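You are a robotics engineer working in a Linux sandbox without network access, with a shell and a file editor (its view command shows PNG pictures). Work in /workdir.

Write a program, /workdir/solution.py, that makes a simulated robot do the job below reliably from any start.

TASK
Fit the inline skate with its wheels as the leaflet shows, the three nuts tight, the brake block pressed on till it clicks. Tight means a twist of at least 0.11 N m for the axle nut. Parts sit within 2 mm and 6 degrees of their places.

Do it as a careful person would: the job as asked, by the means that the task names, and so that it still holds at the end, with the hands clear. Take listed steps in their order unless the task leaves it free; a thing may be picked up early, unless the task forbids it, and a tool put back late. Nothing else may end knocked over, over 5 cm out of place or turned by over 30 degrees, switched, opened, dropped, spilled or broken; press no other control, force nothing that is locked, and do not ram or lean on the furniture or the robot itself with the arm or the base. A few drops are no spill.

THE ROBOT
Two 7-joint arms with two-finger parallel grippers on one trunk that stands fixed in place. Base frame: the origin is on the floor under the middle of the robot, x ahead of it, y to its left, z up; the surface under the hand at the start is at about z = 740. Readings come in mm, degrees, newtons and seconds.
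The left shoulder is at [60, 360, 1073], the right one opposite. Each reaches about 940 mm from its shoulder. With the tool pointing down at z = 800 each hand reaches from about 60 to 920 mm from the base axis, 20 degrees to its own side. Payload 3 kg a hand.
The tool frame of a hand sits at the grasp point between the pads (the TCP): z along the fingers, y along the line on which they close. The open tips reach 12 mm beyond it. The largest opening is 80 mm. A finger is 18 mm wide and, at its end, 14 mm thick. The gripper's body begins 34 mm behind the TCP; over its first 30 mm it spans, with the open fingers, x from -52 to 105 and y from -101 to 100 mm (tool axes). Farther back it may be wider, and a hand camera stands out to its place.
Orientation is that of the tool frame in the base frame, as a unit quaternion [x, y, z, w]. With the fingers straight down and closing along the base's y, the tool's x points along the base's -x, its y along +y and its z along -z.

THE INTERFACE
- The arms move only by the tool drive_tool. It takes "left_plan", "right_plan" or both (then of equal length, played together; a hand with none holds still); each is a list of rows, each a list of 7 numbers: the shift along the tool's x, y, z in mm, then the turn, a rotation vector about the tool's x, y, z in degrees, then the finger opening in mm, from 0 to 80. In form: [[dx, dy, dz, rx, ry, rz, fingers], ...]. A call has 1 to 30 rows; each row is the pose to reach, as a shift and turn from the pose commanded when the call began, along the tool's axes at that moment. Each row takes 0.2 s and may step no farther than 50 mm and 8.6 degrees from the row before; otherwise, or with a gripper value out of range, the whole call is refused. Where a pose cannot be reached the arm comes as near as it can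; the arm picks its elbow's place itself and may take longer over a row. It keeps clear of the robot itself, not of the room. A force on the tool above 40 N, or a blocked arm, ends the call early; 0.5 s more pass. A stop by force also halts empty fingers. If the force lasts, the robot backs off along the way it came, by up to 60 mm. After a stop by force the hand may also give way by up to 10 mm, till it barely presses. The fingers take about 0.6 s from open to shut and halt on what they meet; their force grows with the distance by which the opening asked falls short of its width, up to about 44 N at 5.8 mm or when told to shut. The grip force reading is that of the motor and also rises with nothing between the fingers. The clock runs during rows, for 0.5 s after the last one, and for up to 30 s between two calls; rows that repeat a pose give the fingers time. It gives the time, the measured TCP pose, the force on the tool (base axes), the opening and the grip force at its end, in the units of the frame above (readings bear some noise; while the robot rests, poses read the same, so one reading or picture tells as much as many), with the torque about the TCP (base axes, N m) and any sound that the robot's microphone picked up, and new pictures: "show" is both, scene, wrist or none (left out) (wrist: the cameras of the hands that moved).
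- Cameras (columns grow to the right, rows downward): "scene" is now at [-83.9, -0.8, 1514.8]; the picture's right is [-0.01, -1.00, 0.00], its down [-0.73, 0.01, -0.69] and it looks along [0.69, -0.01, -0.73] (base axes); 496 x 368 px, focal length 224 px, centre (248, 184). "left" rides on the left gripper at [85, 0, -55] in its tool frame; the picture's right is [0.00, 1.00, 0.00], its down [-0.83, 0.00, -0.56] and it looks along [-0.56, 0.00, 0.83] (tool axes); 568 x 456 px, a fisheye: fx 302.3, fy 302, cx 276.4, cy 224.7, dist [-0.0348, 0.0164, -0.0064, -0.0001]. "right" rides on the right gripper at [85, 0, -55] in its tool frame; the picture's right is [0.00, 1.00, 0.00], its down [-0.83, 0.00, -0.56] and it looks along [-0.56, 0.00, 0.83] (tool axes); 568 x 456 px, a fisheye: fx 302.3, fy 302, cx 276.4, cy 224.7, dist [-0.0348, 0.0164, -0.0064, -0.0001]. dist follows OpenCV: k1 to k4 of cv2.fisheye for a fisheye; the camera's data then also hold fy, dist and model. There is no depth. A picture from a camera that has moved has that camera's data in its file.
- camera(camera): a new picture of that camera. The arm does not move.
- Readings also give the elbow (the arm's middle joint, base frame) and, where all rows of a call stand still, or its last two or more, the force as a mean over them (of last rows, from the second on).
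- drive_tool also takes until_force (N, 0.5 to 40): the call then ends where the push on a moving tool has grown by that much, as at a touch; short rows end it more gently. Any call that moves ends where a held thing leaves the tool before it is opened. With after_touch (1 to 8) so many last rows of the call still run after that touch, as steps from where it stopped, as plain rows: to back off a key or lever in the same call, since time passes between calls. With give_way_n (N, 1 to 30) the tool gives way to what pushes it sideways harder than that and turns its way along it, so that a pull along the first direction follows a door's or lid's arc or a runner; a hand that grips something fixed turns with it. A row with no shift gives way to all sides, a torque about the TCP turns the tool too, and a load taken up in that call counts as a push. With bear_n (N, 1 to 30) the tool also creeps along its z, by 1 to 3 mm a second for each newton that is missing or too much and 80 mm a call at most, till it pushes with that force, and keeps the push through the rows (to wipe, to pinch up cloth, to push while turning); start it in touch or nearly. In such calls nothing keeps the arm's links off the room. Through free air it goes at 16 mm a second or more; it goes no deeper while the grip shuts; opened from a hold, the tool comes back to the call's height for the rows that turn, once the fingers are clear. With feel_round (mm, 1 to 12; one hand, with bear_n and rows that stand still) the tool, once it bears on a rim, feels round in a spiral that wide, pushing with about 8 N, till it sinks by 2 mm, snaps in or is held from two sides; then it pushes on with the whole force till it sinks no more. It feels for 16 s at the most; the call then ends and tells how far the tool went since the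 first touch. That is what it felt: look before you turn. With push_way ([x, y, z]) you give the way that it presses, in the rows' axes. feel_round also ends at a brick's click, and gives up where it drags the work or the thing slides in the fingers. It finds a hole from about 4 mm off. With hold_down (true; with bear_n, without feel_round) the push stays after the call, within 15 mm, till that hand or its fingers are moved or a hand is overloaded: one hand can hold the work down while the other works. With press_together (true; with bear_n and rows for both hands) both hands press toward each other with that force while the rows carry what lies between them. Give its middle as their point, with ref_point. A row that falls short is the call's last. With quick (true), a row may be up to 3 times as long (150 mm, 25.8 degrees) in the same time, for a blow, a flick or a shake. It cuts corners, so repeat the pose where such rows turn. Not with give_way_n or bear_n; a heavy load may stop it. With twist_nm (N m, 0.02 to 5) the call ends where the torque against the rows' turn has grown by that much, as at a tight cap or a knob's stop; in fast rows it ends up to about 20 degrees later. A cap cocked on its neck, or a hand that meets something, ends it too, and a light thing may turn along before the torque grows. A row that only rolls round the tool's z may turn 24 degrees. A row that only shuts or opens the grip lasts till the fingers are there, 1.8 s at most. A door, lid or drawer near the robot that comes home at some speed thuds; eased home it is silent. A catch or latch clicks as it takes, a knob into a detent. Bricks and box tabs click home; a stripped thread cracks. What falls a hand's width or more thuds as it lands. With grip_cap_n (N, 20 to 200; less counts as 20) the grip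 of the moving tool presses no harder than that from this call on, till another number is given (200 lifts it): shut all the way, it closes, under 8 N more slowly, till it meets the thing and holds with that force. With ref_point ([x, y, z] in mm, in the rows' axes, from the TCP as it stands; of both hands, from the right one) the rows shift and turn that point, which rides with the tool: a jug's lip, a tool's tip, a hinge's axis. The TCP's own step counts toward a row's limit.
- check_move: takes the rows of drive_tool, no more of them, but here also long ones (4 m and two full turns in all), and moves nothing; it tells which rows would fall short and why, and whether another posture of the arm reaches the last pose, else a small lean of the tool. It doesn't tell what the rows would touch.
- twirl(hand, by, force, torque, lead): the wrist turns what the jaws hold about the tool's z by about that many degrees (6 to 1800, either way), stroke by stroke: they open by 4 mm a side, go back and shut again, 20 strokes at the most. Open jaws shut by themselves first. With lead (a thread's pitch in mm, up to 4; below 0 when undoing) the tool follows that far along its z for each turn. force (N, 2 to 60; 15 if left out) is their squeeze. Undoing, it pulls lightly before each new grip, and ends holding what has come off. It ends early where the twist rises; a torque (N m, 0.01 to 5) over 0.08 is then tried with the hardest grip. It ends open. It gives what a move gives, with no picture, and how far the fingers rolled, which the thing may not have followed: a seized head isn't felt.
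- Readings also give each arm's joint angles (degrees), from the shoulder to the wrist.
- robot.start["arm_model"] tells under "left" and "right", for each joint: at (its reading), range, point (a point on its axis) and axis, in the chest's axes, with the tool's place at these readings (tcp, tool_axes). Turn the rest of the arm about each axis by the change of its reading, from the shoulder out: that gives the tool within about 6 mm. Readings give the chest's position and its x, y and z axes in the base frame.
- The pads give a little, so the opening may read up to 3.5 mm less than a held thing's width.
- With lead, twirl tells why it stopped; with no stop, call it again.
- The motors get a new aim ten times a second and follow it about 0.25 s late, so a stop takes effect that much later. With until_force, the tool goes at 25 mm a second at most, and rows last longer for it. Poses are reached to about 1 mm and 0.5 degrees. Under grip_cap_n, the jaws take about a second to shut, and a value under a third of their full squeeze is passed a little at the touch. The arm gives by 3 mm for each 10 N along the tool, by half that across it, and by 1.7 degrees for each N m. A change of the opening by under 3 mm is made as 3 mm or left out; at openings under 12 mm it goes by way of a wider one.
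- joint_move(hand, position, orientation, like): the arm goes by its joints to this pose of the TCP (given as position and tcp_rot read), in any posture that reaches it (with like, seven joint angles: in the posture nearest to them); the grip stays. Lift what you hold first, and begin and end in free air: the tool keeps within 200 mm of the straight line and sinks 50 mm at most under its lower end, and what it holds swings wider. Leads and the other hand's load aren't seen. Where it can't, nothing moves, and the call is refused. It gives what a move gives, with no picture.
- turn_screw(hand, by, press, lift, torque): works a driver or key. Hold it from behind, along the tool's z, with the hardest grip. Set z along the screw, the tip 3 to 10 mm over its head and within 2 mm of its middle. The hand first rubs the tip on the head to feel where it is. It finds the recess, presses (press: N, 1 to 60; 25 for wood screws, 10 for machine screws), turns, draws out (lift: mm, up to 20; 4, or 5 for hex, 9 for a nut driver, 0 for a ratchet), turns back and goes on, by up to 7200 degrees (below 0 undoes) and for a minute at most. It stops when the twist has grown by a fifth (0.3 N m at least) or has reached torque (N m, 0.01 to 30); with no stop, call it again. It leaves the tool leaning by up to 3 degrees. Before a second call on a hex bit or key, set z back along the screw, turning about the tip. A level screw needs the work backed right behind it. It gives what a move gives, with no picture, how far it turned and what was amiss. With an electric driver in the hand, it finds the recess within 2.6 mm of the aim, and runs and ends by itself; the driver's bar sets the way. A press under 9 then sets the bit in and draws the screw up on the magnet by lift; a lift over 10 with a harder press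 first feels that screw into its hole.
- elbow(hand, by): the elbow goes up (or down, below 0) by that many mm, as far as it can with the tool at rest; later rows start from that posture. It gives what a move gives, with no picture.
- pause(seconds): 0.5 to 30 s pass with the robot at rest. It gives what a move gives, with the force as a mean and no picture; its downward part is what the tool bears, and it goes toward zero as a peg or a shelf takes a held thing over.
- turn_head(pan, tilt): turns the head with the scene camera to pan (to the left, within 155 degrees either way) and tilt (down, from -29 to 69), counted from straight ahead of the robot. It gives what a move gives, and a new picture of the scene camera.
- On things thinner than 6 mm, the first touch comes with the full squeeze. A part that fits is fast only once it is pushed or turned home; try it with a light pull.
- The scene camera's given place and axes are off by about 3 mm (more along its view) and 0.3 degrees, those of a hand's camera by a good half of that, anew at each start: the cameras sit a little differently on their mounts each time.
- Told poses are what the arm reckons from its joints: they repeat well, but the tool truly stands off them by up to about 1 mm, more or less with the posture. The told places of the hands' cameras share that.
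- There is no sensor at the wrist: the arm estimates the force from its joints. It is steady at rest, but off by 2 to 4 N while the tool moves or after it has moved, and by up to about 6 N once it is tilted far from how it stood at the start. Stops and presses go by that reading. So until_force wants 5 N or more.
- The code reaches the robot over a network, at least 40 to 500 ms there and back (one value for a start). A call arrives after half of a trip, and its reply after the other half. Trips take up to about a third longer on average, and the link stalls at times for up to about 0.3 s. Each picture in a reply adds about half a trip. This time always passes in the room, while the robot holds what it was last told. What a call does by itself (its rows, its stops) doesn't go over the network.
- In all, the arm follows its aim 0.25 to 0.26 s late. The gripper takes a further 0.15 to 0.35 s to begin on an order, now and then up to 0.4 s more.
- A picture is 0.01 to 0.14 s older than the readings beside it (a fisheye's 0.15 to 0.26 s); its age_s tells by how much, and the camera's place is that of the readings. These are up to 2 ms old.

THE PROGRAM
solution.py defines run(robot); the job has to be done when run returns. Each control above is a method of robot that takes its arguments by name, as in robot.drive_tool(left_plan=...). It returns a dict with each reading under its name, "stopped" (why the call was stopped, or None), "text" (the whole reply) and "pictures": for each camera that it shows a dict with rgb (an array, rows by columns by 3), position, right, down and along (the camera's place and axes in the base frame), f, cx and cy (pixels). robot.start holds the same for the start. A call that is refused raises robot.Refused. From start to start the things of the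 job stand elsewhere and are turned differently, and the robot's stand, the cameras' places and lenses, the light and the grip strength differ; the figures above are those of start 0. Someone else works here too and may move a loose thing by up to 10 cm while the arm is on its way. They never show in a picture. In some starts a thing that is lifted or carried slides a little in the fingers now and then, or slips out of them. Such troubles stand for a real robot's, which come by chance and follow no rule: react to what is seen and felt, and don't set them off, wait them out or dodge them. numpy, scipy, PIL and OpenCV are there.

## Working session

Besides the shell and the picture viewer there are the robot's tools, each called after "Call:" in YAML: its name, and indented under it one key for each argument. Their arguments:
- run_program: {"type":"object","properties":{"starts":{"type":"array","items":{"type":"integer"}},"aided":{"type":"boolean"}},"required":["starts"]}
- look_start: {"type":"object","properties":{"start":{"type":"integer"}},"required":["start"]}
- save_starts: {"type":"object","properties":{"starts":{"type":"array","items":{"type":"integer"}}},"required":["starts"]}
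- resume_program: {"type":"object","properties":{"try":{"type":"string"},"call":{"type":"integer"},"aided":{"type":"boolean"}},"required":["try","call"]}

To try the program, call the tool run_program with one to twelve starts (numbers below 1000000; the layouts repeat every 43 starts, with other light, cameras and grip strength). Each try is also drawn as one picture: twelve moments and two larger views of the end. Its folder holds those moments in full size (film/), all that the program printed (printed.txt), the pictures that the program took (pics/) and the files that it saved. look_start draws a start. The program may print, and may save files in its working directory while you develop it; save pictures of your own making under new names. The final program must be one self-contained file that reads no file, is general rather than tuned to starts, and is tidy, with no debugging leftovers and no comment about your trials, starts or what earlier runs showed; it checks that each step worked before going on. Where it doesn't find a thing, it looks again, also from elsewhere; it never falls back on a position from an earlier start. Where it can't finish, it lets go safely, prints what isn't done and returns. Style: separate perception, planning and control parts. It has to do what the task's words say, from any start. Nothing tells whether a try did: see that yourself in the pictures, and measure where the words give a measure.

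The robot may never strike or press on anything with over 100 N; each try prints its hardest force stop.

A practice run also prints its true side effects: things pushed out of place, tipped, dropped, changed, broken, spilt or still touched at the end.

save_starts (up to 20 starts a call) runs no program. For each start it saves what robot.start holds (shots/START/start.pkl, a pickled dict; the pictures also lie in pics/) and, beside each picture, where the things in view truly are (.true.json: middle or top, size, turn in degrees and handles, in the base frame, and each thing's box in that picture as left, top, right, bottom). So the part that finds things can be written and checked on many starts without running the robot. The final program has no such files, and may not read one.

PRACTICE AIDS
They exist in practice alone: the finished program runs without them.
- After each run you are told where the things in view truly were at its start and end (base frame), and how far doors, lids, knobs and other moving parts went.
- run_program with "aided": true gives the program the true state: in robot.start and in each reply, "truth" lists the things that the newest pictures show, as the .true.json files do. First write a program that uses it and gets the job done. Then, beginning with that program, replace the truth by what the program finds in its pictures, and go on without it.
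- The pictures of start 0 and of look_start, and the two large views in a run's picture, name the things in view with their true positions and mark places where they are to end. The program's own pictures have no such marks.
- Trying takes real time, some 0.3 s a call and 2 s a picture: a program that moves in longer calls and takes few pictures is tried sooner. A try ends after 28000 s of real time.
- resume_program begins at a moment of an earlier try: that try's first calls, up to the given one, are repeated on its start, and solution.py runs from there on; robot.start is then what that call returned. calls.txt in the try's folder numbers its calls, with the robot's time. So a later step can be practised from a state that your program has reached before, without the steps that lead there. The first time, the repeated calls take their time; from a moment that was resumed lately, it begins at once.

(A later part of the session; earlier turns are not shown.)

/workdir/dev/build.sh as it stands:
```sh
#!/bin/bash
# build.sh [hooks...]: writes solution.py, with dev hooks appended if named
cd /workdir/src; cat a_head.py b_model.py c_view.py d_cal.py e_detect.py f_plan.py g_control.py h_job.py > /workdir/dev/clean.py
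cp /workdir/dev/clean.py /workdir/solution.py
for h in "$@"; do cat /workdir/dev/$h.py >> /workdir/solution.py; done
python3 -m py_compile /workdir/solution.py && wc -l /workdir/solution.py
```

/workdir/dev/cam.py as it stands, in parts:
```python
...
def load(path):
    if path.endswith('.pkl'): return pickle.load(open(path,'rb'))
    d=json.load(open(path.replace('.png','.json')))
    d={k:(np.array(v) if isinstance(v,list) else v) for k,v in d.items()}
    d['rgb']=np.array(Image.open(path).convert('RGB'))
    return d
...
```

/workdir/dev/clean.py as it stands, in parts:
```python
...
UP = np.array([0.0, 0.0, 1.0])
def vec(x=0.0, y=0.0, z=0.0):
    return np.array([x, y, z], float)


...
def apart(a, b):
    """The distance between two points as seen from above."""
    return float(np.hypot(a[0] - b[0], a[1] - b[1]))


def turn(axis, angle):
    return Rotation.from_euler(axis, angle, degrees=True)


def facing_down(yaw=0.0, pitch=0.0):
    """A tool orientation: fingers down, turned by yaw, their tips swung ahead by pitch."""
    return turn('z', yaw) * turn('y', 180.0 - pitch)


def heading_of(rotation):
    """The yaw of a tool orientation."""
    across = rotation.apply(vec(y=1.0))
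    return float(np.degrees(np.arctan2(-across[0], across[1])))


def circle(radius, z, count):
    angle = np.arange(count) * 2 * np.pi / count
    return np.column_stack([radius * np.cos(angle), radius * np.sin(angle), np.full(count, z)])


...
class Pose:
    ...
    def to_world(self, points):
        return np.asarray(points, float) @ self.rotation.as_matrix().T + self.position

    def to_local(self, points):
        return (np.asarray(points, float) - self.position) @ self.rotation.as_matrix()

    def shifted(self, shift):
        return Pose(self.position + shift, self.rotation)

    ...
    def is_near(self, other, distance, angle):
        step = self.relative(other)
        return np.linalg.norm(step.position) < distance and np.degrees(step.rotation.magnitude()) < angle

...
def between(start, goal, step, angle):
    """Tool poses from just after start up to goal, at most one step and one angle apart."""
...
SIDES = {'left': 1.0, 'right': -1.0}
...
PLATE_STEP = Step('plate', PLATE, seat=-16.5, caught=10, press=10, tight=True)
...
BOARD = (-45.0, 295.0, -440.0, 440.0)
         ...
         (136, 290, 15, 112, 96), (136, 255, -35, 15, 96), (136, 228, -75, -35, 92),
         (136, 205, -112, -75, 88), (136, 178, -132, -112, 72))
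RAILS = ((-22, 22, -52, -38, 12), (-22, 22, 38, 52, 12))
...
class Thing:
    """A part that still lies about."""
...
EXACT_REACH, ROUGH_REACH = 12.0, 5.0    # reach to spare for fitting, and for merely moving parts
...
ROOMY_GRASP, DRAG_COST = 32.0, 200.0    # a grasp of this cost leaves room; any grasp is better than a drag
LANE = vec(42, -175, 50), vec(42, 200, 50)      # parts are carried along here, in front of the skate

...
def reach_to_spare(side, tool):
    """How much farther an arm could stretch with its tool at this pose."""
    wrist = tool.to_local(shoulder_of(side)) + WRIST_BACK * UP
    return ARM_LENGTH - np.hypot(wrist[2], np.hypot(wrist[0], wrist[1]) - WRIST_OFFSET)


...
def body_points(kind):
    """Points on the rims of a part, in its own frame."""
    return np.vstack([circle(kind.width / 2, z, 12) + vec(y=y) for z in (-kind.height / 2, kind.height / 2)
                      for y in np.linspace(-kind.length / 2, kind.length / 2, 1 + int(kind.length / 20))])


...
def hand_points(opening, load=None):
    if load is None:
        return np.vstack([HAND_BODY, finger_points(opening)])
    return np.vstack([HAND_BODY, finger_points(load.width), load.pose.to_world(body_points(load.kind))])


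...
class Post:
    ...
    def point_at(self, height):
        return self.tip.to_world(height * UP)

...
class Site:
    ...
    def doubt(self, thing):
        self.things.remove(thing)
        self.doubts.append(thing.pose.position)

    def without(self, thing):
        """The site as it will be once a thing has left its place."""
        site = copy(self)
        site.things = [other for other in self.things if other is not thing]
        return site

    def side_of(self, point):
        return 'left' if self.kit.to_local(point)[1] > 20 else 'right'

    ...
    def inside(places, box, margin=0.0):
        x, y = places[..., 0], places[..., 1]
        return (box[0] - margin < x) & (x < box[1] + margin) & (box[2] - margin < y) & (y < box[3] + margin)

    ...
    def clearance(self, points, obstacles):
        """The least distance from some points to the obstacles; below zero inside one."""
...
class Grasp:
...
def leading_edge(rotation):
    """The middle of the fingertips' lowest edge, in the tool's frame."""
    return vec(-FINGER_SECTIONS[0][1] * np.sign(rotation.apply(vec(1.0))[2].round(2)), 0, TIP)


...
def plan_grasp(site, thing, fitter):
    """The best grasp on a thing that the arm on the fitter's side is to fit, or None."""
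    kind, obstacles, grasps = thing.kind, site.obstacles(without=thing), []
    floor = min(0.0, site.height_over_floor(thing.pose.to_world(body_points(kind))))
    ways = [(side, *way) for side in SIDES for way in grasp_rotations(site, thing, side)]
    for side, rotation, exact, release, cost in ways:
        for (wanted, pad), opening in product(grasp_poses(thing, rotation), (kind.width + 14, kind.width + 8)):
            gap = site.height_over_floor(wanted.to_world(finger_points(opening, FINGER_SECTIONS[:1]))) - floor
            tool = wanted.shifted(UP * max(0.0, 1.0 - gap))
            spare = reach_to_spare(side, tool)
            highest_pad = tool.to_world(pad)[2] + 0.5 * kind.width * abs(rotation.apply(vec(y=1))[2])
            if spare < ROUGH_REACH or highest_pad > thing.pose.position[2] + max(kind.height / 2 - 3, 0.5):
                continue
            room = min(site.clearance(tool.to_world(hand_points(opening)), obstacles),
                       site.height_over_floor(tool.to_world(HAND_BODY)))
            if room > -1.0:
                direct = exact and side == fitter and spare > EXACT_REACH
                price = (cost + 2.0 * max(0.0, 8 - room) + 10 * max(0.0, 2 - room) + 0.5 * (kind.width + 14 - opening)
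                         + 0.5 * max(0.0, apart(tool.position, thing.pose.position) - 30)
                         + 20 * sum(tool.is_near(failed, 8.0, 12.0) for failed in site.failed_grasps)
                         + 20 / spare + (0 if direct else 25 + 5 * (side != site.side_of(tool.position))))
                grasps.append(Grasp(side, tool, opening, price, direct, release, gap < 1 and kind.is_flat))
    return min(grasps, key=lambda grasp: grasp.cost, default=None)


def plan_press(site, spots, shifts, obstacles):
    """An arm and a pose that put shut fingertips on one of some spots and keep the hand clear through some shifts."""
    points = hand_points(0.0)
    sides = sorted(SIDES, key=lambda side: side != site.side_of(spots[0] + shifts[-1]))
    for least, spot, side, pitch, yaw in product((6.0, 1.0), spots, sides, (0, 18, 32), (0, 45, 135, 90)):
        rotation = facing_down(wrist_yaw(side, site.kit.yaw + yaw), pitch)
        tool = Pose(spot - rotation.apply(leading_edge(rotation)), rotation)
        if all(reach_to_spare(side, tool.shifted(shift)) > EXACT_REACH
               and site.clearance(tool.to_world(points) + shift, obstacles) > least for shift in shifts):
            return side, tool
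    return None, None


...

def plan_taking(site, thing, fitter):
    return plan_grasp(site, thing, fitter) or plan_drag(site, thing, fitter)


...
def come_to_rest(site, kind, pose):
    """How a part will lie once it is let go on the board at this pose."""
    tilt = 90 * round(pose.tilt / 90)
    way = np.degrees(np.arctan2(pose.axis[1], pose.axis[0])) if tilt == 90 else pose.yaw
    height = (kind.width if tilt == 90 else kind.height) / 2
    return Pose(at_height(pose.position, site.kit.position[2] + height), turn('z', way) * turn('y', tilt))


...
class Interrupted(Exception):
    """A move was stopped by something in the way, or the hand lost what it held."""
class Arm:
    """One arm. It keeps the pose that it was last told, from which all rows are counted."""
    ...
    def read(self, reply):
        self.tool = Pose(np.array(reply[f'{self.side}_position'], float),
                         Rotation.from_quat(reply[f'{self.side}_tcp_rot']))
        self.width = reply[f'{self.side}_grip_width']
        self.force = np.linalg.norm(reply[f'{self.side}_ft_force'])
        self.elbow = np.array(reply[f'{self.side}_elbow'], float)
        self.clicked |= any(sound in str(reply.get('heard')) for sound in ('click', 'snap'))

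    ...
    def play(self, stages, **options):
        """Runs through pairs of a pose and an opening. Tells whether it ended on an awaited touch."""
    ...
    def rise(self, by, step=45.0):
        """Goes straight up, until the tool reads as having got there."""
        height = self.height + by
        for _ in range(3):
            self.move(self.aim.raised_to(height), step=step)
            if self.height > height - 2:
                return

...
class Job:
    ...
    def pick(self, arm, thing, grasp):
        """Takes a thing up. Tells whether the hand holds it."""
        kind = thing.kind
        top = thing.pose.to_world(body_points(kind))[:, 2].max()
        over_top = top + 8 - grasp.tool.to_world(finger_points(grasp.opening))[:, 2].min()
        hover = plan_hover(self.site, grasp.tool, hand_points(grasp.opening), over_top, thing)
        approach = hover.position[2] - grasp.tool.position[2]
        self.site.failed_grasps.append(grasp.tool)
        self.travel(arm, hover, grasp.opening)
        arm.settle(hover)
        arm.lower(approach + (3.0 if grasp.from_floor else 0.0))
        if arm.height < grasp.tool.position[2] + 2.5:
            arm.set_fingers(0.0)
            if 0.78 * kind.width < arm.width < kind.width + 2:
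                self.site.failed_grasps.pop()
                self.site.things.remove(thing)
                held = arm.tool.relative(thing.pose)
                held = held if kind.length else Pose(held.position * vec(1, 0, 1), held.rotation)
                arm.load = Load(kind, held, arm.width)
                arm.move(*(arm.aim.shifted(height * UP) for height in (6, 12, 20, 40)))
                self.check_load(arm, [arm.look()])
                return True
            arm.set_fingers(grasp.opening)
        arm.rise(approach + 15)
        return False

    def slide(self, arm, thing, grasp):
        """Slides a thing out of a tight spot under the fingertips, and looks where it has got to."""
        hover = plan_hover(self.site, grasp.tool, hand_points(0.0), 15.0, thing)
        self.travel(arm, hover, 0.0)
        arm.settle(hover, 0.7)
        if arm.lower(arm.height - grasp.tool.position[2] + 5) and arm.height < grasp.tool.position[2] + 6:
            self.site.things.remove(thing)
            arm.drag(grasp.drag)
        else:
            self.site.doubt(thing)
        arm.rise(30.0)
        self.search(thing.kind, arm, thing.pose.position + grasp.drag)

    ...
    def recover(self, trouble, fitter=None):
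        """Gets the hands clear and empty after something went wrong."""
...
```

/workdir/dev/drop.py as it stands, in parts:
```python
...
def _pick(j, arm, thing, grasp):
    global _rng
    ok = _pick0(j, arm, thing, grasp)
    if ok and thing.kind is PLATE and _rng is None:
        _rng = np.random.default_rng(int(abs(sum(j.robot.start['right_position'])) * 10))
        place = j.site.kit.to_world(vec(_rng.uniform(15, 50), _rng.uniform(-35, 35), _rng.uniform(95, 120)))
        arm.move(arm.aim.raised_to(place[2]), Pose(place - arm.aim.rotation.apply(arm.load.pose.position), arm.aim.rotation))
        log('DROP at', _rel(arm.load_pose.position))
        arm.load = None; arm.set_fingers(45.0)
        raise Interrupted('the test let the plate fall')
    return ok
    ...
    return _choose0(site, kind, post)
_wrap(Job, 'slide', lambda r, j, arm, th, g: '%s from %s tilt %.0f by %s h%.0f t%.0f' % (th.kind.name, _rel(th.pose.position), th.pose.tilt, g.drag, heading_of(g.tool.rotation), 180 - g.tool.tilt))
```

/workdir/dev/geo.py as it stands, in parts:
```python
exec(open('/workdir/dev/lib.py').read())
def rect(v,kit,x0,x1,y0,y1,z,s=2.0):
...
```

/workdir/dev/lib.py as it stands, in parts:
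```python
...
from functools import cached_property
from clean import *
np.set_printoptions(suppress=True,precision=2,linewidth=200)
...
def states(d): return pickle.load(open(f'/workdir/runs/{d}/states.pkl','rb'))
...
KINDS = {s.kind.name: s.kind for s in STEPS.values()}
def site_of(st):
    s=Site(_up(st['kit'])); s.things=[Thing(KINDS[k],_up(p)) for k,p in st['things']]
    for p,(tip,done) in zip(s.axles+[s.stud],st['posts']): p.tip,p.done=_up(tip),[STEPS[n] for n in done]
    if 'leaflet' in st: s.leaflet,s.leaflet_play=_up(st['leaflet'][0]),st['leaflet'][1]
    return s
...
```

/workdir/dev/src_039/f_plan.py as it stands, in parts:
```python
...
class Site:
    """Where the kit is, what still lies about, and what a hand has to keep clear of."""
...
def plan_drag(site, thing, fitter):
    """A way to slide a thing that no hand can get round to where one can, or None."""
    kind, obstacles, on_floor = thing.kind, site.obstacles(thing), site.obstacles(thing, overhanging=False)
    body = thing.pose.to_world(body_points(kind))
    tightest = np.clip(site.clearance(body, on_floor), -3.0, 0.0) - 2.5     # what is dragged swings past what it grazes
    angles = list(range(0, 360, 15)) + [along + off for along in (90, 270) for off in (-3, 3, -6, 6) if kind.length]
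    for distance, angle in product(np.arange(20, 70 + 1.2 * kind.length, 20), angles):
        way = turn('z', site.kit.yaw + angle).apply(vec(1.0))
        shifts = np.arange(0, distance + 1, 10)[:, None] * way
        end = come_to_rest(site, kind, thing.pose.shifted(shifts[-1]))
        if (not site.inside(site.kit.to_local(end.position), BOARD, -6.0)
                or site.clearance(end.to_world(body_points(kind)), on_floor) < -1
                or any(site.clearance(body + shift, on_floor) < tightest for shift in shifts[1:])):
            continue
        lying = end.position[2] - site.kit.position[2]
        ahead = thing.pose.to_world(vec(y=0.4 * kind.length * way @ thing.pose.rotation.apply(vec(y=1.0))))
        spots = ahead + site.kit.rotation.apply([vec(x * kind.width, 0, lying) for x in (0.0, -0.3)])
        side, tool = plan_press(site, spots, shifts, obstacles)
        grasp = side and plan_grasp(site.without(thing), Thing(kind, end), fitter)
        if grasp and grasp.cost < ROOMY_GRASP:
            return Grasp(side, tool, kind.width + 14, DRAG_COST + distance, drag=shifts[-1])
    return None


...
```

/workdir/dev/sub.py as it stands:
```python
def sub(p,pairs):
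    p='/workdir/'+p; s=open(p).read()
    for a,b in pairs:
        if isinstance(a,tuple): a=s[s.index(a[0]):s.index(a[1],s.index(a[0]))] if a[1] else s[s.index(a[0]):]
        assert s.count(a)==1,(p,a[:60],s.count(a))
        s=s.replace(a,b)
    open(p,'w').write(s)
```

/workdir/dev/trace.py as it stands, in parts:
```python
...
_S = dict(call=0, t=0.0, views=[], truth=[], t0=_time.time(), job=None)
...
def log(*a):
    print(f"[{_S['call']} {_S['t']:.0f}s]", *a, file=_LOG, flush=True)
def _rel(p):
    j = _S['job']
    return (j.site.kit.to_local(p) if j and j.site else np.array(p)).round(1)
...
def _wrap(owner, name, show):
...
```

```bash
cd /workdir && cp dev/clean.py dev/clean_041.py && rm -rf dev/src_041 && cp -r src dev/src_041 && cat > /tmp/e.py <<'EOF'
exec(open('/workdir/dev/sub.py').read())
sub('src/f_plan.py',[
(("def plan_press(site, spots","def plan_taking("),'''def plan_presses(site, thing, obstacles):
    """The ways to rest shut fingertips on a thing, the best first: a place along it, the room left, and a grasp."""
    kind, points, presses = thing.kind, hand_points(0.0), []
    top = UP * (come_to_rest(site, kind, thing.pose).position[2] - site.kit.position[2])
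    places = np.unique(np.linspace(-0.4, 0.4, 9) * kind.length)
    for along, aside, side, pitch, yaw in product(
            places, [vec(), *circle(0.3 * kind.width, 0, 4)], SIDES, PRESS_PITCHES, PRESS_YAWS):
        spot = thing.pose.to_world(vec(y=along)) + site.kit.rotation.apply(aside) + top
        rotation = facing_down(site.kit.yaw - SIDES[side] * yaw, pitch)
        tool = Pose(spot - rotation.apply(leading_edge(rotation)), rotation)
        if reach_to_spare(side, tool) > EXACT_REACH:
            room = site.clearance(tool.to_world(points), obstacles)
            cost = (4.0 * max(0.0, 6 - room) + 0.1 * abs(pitch) + 0.02 * abs(yaw) + 4 * aside.any()
                    + 3 * (side != site.side_of(spot)) + site.failures_near(tool) * 20)
            presses.append((along, room, Grasp(side, tool, kind.width + 14, cost)))
    return sorted(presses, key=lambda press: press[2].cost)


def plan_drag(site, thing, fitter):
    """A way to slide a thing that no hand can get round to where one can, or None."""
    kind, obstacles, on_floor = thing.kind, site.obstacles(thing), site.obstacles(thing, overhanging=False)
    body, points = thing.pose.to_world(body_points(kind)), hand_points(0.0)
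    tightest = np.clip(site.clearance(body, on_floor), -8.0, 0.0) - 2.5     # what is dragged swings past what it grazes
    angles = list(range(0, 360, 15)) + [along + off for along in (90, 270) for off in (-3, 3, -6, 6) if kind.length]
    presses = plan_presses(site, thing, obstacles)
    for least, distance, angle in product(PRESS_ROOMS, np.arange(20, 70 + 1.2 * kind.length, 20), angles):
        way = turn('z', site.kit.yaw + angle).apply(vec(1.0))
        shifts = np.arange(0, distance + 1, 10)[:, None] * way
        end = come_to_rest(site, kind, thing.pose.shifted(shifts[-1]))
        if (not site.inside(site.kit.to_local(end.position), BOARD, -6.0)
                or site.clearance(end.to_world(body_points(kind)), on_floor) < -1
                or any(site.clearance(body + shift, on_floor) < tightest for shift in shifts[1:])):
            continue
        ahead = 0.4 * kind.length * way @ thing.pose.rotation.apply(vec(y=1.0))
        press = next((press for along, room, press in presses if room > least and abs(along - ahead) < 9 and all(
            reach_to_spare(press.side, press.tool.shifted(shift)) > EXACT_REACH
            and site.clearance(press.tool.to_world(points) + shift, obstacles) > least for shift in shifts[:0:-1])), None)
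        grasp = press and plan_grasp(site.without(thing), Thing(kind, end), fitter)
        if grasp and grasp.cost < ROOMY_GRASP:
            return replace(press, cost=DRAG_COST + distance, drag=shifts[-1])
    return None


def plan_taking('''),
("""LANE = vec(42""","""PRESS_PITCHES, PRESS_YAWS = (0, 18, 32, -25, -38), range(-75, 166, 15)      # yaws count toward the other arm's side
PRESS_ROOMS = (1.0, -6.0)               # the obstacles are drawn large, so a hand may try where they leave no room
LANE = vec(42"""),
("""+ 20 * sum(tool.is_near(failed, 8.0, 12.0) for failed in site.failed_grasps)""","""+ 20 * site.failures_near(tool)"""),
("""    def side_of(self, point):""","""    def failures_near(self, tool):
        return sum(tool.is_near(failed, 8.0, 12.0) for failed in self.failed_grasps)

    def side_of(self, point):"""),
])
sub('src/b_model.py',[("(136, 178, -132, -112, 72))","(136, 178, -128, -112, 72))")])
sub('src/h_job.py',[("""        else:
            self.site.doubt(thing)
        arm.rise(30.0)""","""        else:
            self.site.failed_grasps.append(grasp.tool)
            self.site.doubt(thing)
        arm.rise(30.0)""")])
EOF
cat dev/sub.py; python3 /tmp/e.py; grep -n "def plan_taking" src/f_plan.py; dev/build.sh trace; python3 dev/lint.py
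```

```text
def sub(p,pairs):
    p='/workdir/'+p; s=open(p).read()
    for a,b in pairs:
        if isinstance(a,tuple): a=s[s.index(a[0]):s.index(a[1],s.index(a[0]))] if a[1] else s[s.index(a[0]):]
        assert s.count(a)==1,(p,a[:60],s.count(a))
        s=s.replace(a,b)
    open(p,'w').write(s)
393:def plan_taking(def plan_taking(site, thing, fitter):  File "/workdir/solution.py", line 1109
    def plan_taking(def plan_taking(site, thing, fitter):
                    ^^^
SyntaxError: invalid syntax
Traceback (most recent call last):
  File "/workdir/dev/lint.py", line 2, in <module>
    src=open('/workdir/dev/clean.py').read(); tree=ast.parse(src)
                                                   ~~~~~~~~~^^^^^
SyntaxError: invalid syntax
```

```bash
cd /workdir && cat > /tmp/e.py <<'EOF'
exec(open('/workdir/dev/sub.py').read())
sub('src/f_plan.py',[("def plan_taking(def plan_taking(","def plan_taking("),("on_floor), -8.0, 0.0)","on_floor), -3.0, 0.0)"),
("""        press = next((press for along, room, press in presses if room > least and abs(along - ahead) < 9 and all(
            reach_to_spare(press.side, press.tool.shifted(shift)) > EXACT_REACH
            and site.clearance(press.tool.to_world(points) + shift, obstacles) > least for shift in shifts[:0:-1])), None)
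""","""        press = next((press for along, room, press in presses if room > least and abs(along - ahead) < 9
                      and reach_to_spare(press.side, press.tool.shifted(shifts[-1])) > EXACT_REACH
                      and all(site.clearance(press.tool.to_world(points) + shift, obstacles) > least
                              for shift in shifts[1:])), None)
""")])
EOF
python3 /tmp/e.py; dev/build.sh trace; python3 dev/lint.py
cat > /tmp/cov.py <<'EOF'
import sys
src=open('/workdir/dev/lib.py').read()
if sys.argv[1]=='old': src=src.replace('from clean import','from clean_041 import')
exec(src)
st=states('041_start394')[-1]; base=site_of(st)
kind=KINDS[sys.argv[2]]; P=vec(float(sys.argv[3]),float(sys.argv[4]),752)
site=Site(Pose(P)); site.things=[]; site.leaflet_play=10
for p,q in zip(site.axles,base.axles): p.done=q.done
t=time.time()
for name,xs,ys in (('toe',range(190,59,-12),range(-112,-150,-8)),('heel',range(166,59,-12),range(164,110,-8))):
    rows=[]
    for x in xs:
        r=''
        for y in ys:
            th=Thing(kind,Pose(site.kit.to_world(vec(x,y,kind.height/2)))); site.things=[th]
            if site.clearance(th.pose.to_world(body_points(kind)),site.obstacles(th,overhanging=False))<-6: r+='#'; continue
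            g=plan_taking(site,th,'right')
            r+='X' if g is None else '.' if g.drag is None else 'd' if site.clearance(g.tool.to_world(hand_points(0.0)),site.obstacles(th))>1 else 'n'
        rows.append(r)
    print(sys.argv[1:],name,' '.join(rows))
print('%.0fs'%(time.time()-t))
EOF
export OMP_NUM_THREADS=1 OPENBLAS_NUM_THREADS=1; (timeout 560 python3 /tmp/cov.py old washer 645 -40 > /tmp/o1 &  timeout 560 python3 /tmp/cov.py new washer 645 -40 > /tmp/o2; wait); cat /tmp/o1 /tmp/o2
```

```text
1963 /workdir/solution.py
['old', 'washer', '645', '-40'] toe #XXXX ###XX ###X. ###XX ###X. ##XX. ##Xd. ##X.. ##X.. ##... X....
['old', 'washer', '645', '-40'] heel ..dXXXX ..XXXXX ..XXXXX ..##### .X##### .X##### .X##### ..##### ....XXX
156s
['new', 'washer', '645', '-40'] toe #Xnn. ##Xn. ###n. ###n. ###n. ##nd. ##nd. ##n.. ##n.. ##... n....
['new', 'washer', '645', '-40'] heel ..dddnX ..ddnnX ..nnXXX ..##### .n##### .n##### .d##### ..##### ....nnn
114s
```

```bash
cd /workdir && cat > dev/drop2.py <<'EOF'

_D = dict(armed=None, rng=None, kind=None, seen=set(), n=0)
DROP_STEPS = lambda step: step is not PLATE_STEP
_move0, _fit3, _taking0, _search0 = Arm.move, Job.fit, plan_taking, Job.search
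def _move(arm, *wps, opening=None, step=45.0):
    post, rng = _D['armed'], _D['rng']
    if post and arm.load and apart(wps[-1].position, post.tip.position) < 12 and apart(arm.aim.position, post.tip.position) > 30:
        _D['armed'] = None; _D['kind'] = arm.load.kind; _D['seen'] = set(); _D['n'] += 1
        goal = wps[-1]; w = arm.load.width + 12
        short = rng.uniform(2, 36); end = goal.shifted(vec(-short, rng.uniform(-3, 3)))
        poses = [arm.aim]
        for p in (wps[0], end): poses += between(poses[-1], p, 45.0, 8.0)
        moving = rng.random() < 0.5
        arm.load = None
        if moving: arm.play([(p, 0.0) for p in poses[1:-1]] + [(end, w), (goal, w), (goal, w)])
        else: arm.play([(p, 0.0) for p in poses[1:]] + [(end, 0.0), (end, w), (end, w), (end, w)])
        log('DROP', _D['n'], _D['kind'].name, post.name, 'short %.0f' % short, 'moving' if moving else 'still')
        raise Interrupted('the test let it fall')
    _move0(arm, *wps, opening=opening, step=step)
Arm.move = _move
def _see(r, arm):
    j = _S['job']
    if _D['kind'] and j and j.site:
        for t in _S['truth']:
            if 'centre' in t and t['name'].endswith(_D['kind'].name):
                p = _rel(np.array(t['centre'], float)); key = tuple((p / 4).round())
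                fitted = any(apart(t['centre'], q.tip.position) < 4 and any(s.kind is _D['kind'] and abs(q.point_at(s.seat)[2] - t['centre'][2]) < 4 for s in q.done) for q in j.site.axles)
                if abs(p[1]) < 200 and key not in _D['seen'] and not fitted and not arm.load:
                    _D['seen'].add(key); log('TRUE', _D['n'], _D['kind'].name, p, 'tilt', t.get('tilt'))
_wrap(Arm, 'look', _see)
def plan_taking(site, thing, fitter):
    g = _taking0(site, thing, fitter)
    p = site.kit.to_local(thing.pose.position)
    if g is None: log('NOPLAN', thing.kind.name, p.round(1), 'tilt %.0f' % thing.pose.tilt)
    return g and replace(g, cost=g.cost + (1000 if abs(p[1]) > 190 else 0))
def _fit4(j, step, post):
    if _D['rng'] is None: _D['rng'] = np.random.default_rng(int(abs(sum(j.robot.start['right_position'])) * 10))
    _D['armed'] = post if DROP_STEPS(step) else None; _D['kind'] = None
    try: _fit3(j, step, post)
    except Unfinished as e:
        log('FAIL', step.name, post.name, e)
        if step is PLATE_STEP: raise
        j.recover(e); j.to_fit[step.kind] -= 1
Job.fit = _fit4
WIDER_SURVEY = ((50, 80, 168, -20), (20, 160, 168, -20))
Job.screw_down = lambda *a: None
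_wrap(Job, 'slide', lambda r, j, arm, th, g: '%s from %s tilt %.0f by %s h%.0f t%.0f' % (th.kind.name, _rel(th.pose.position), th.pose.tilt, g.drag, heading_of(g.tool.rotation), 180 - g.tool.tilt))
_G0 = run
def run(robot):
    global _print
    keep = _print
    _print = lambda *a, **k: keep(*a, **k) if 'file' in k or not str(a[0]).startswith('Trying') else None
    _G0(robot)
EOF
dev/build.sh trace drop2
```

```text
2016 /workdir/solution.py
```

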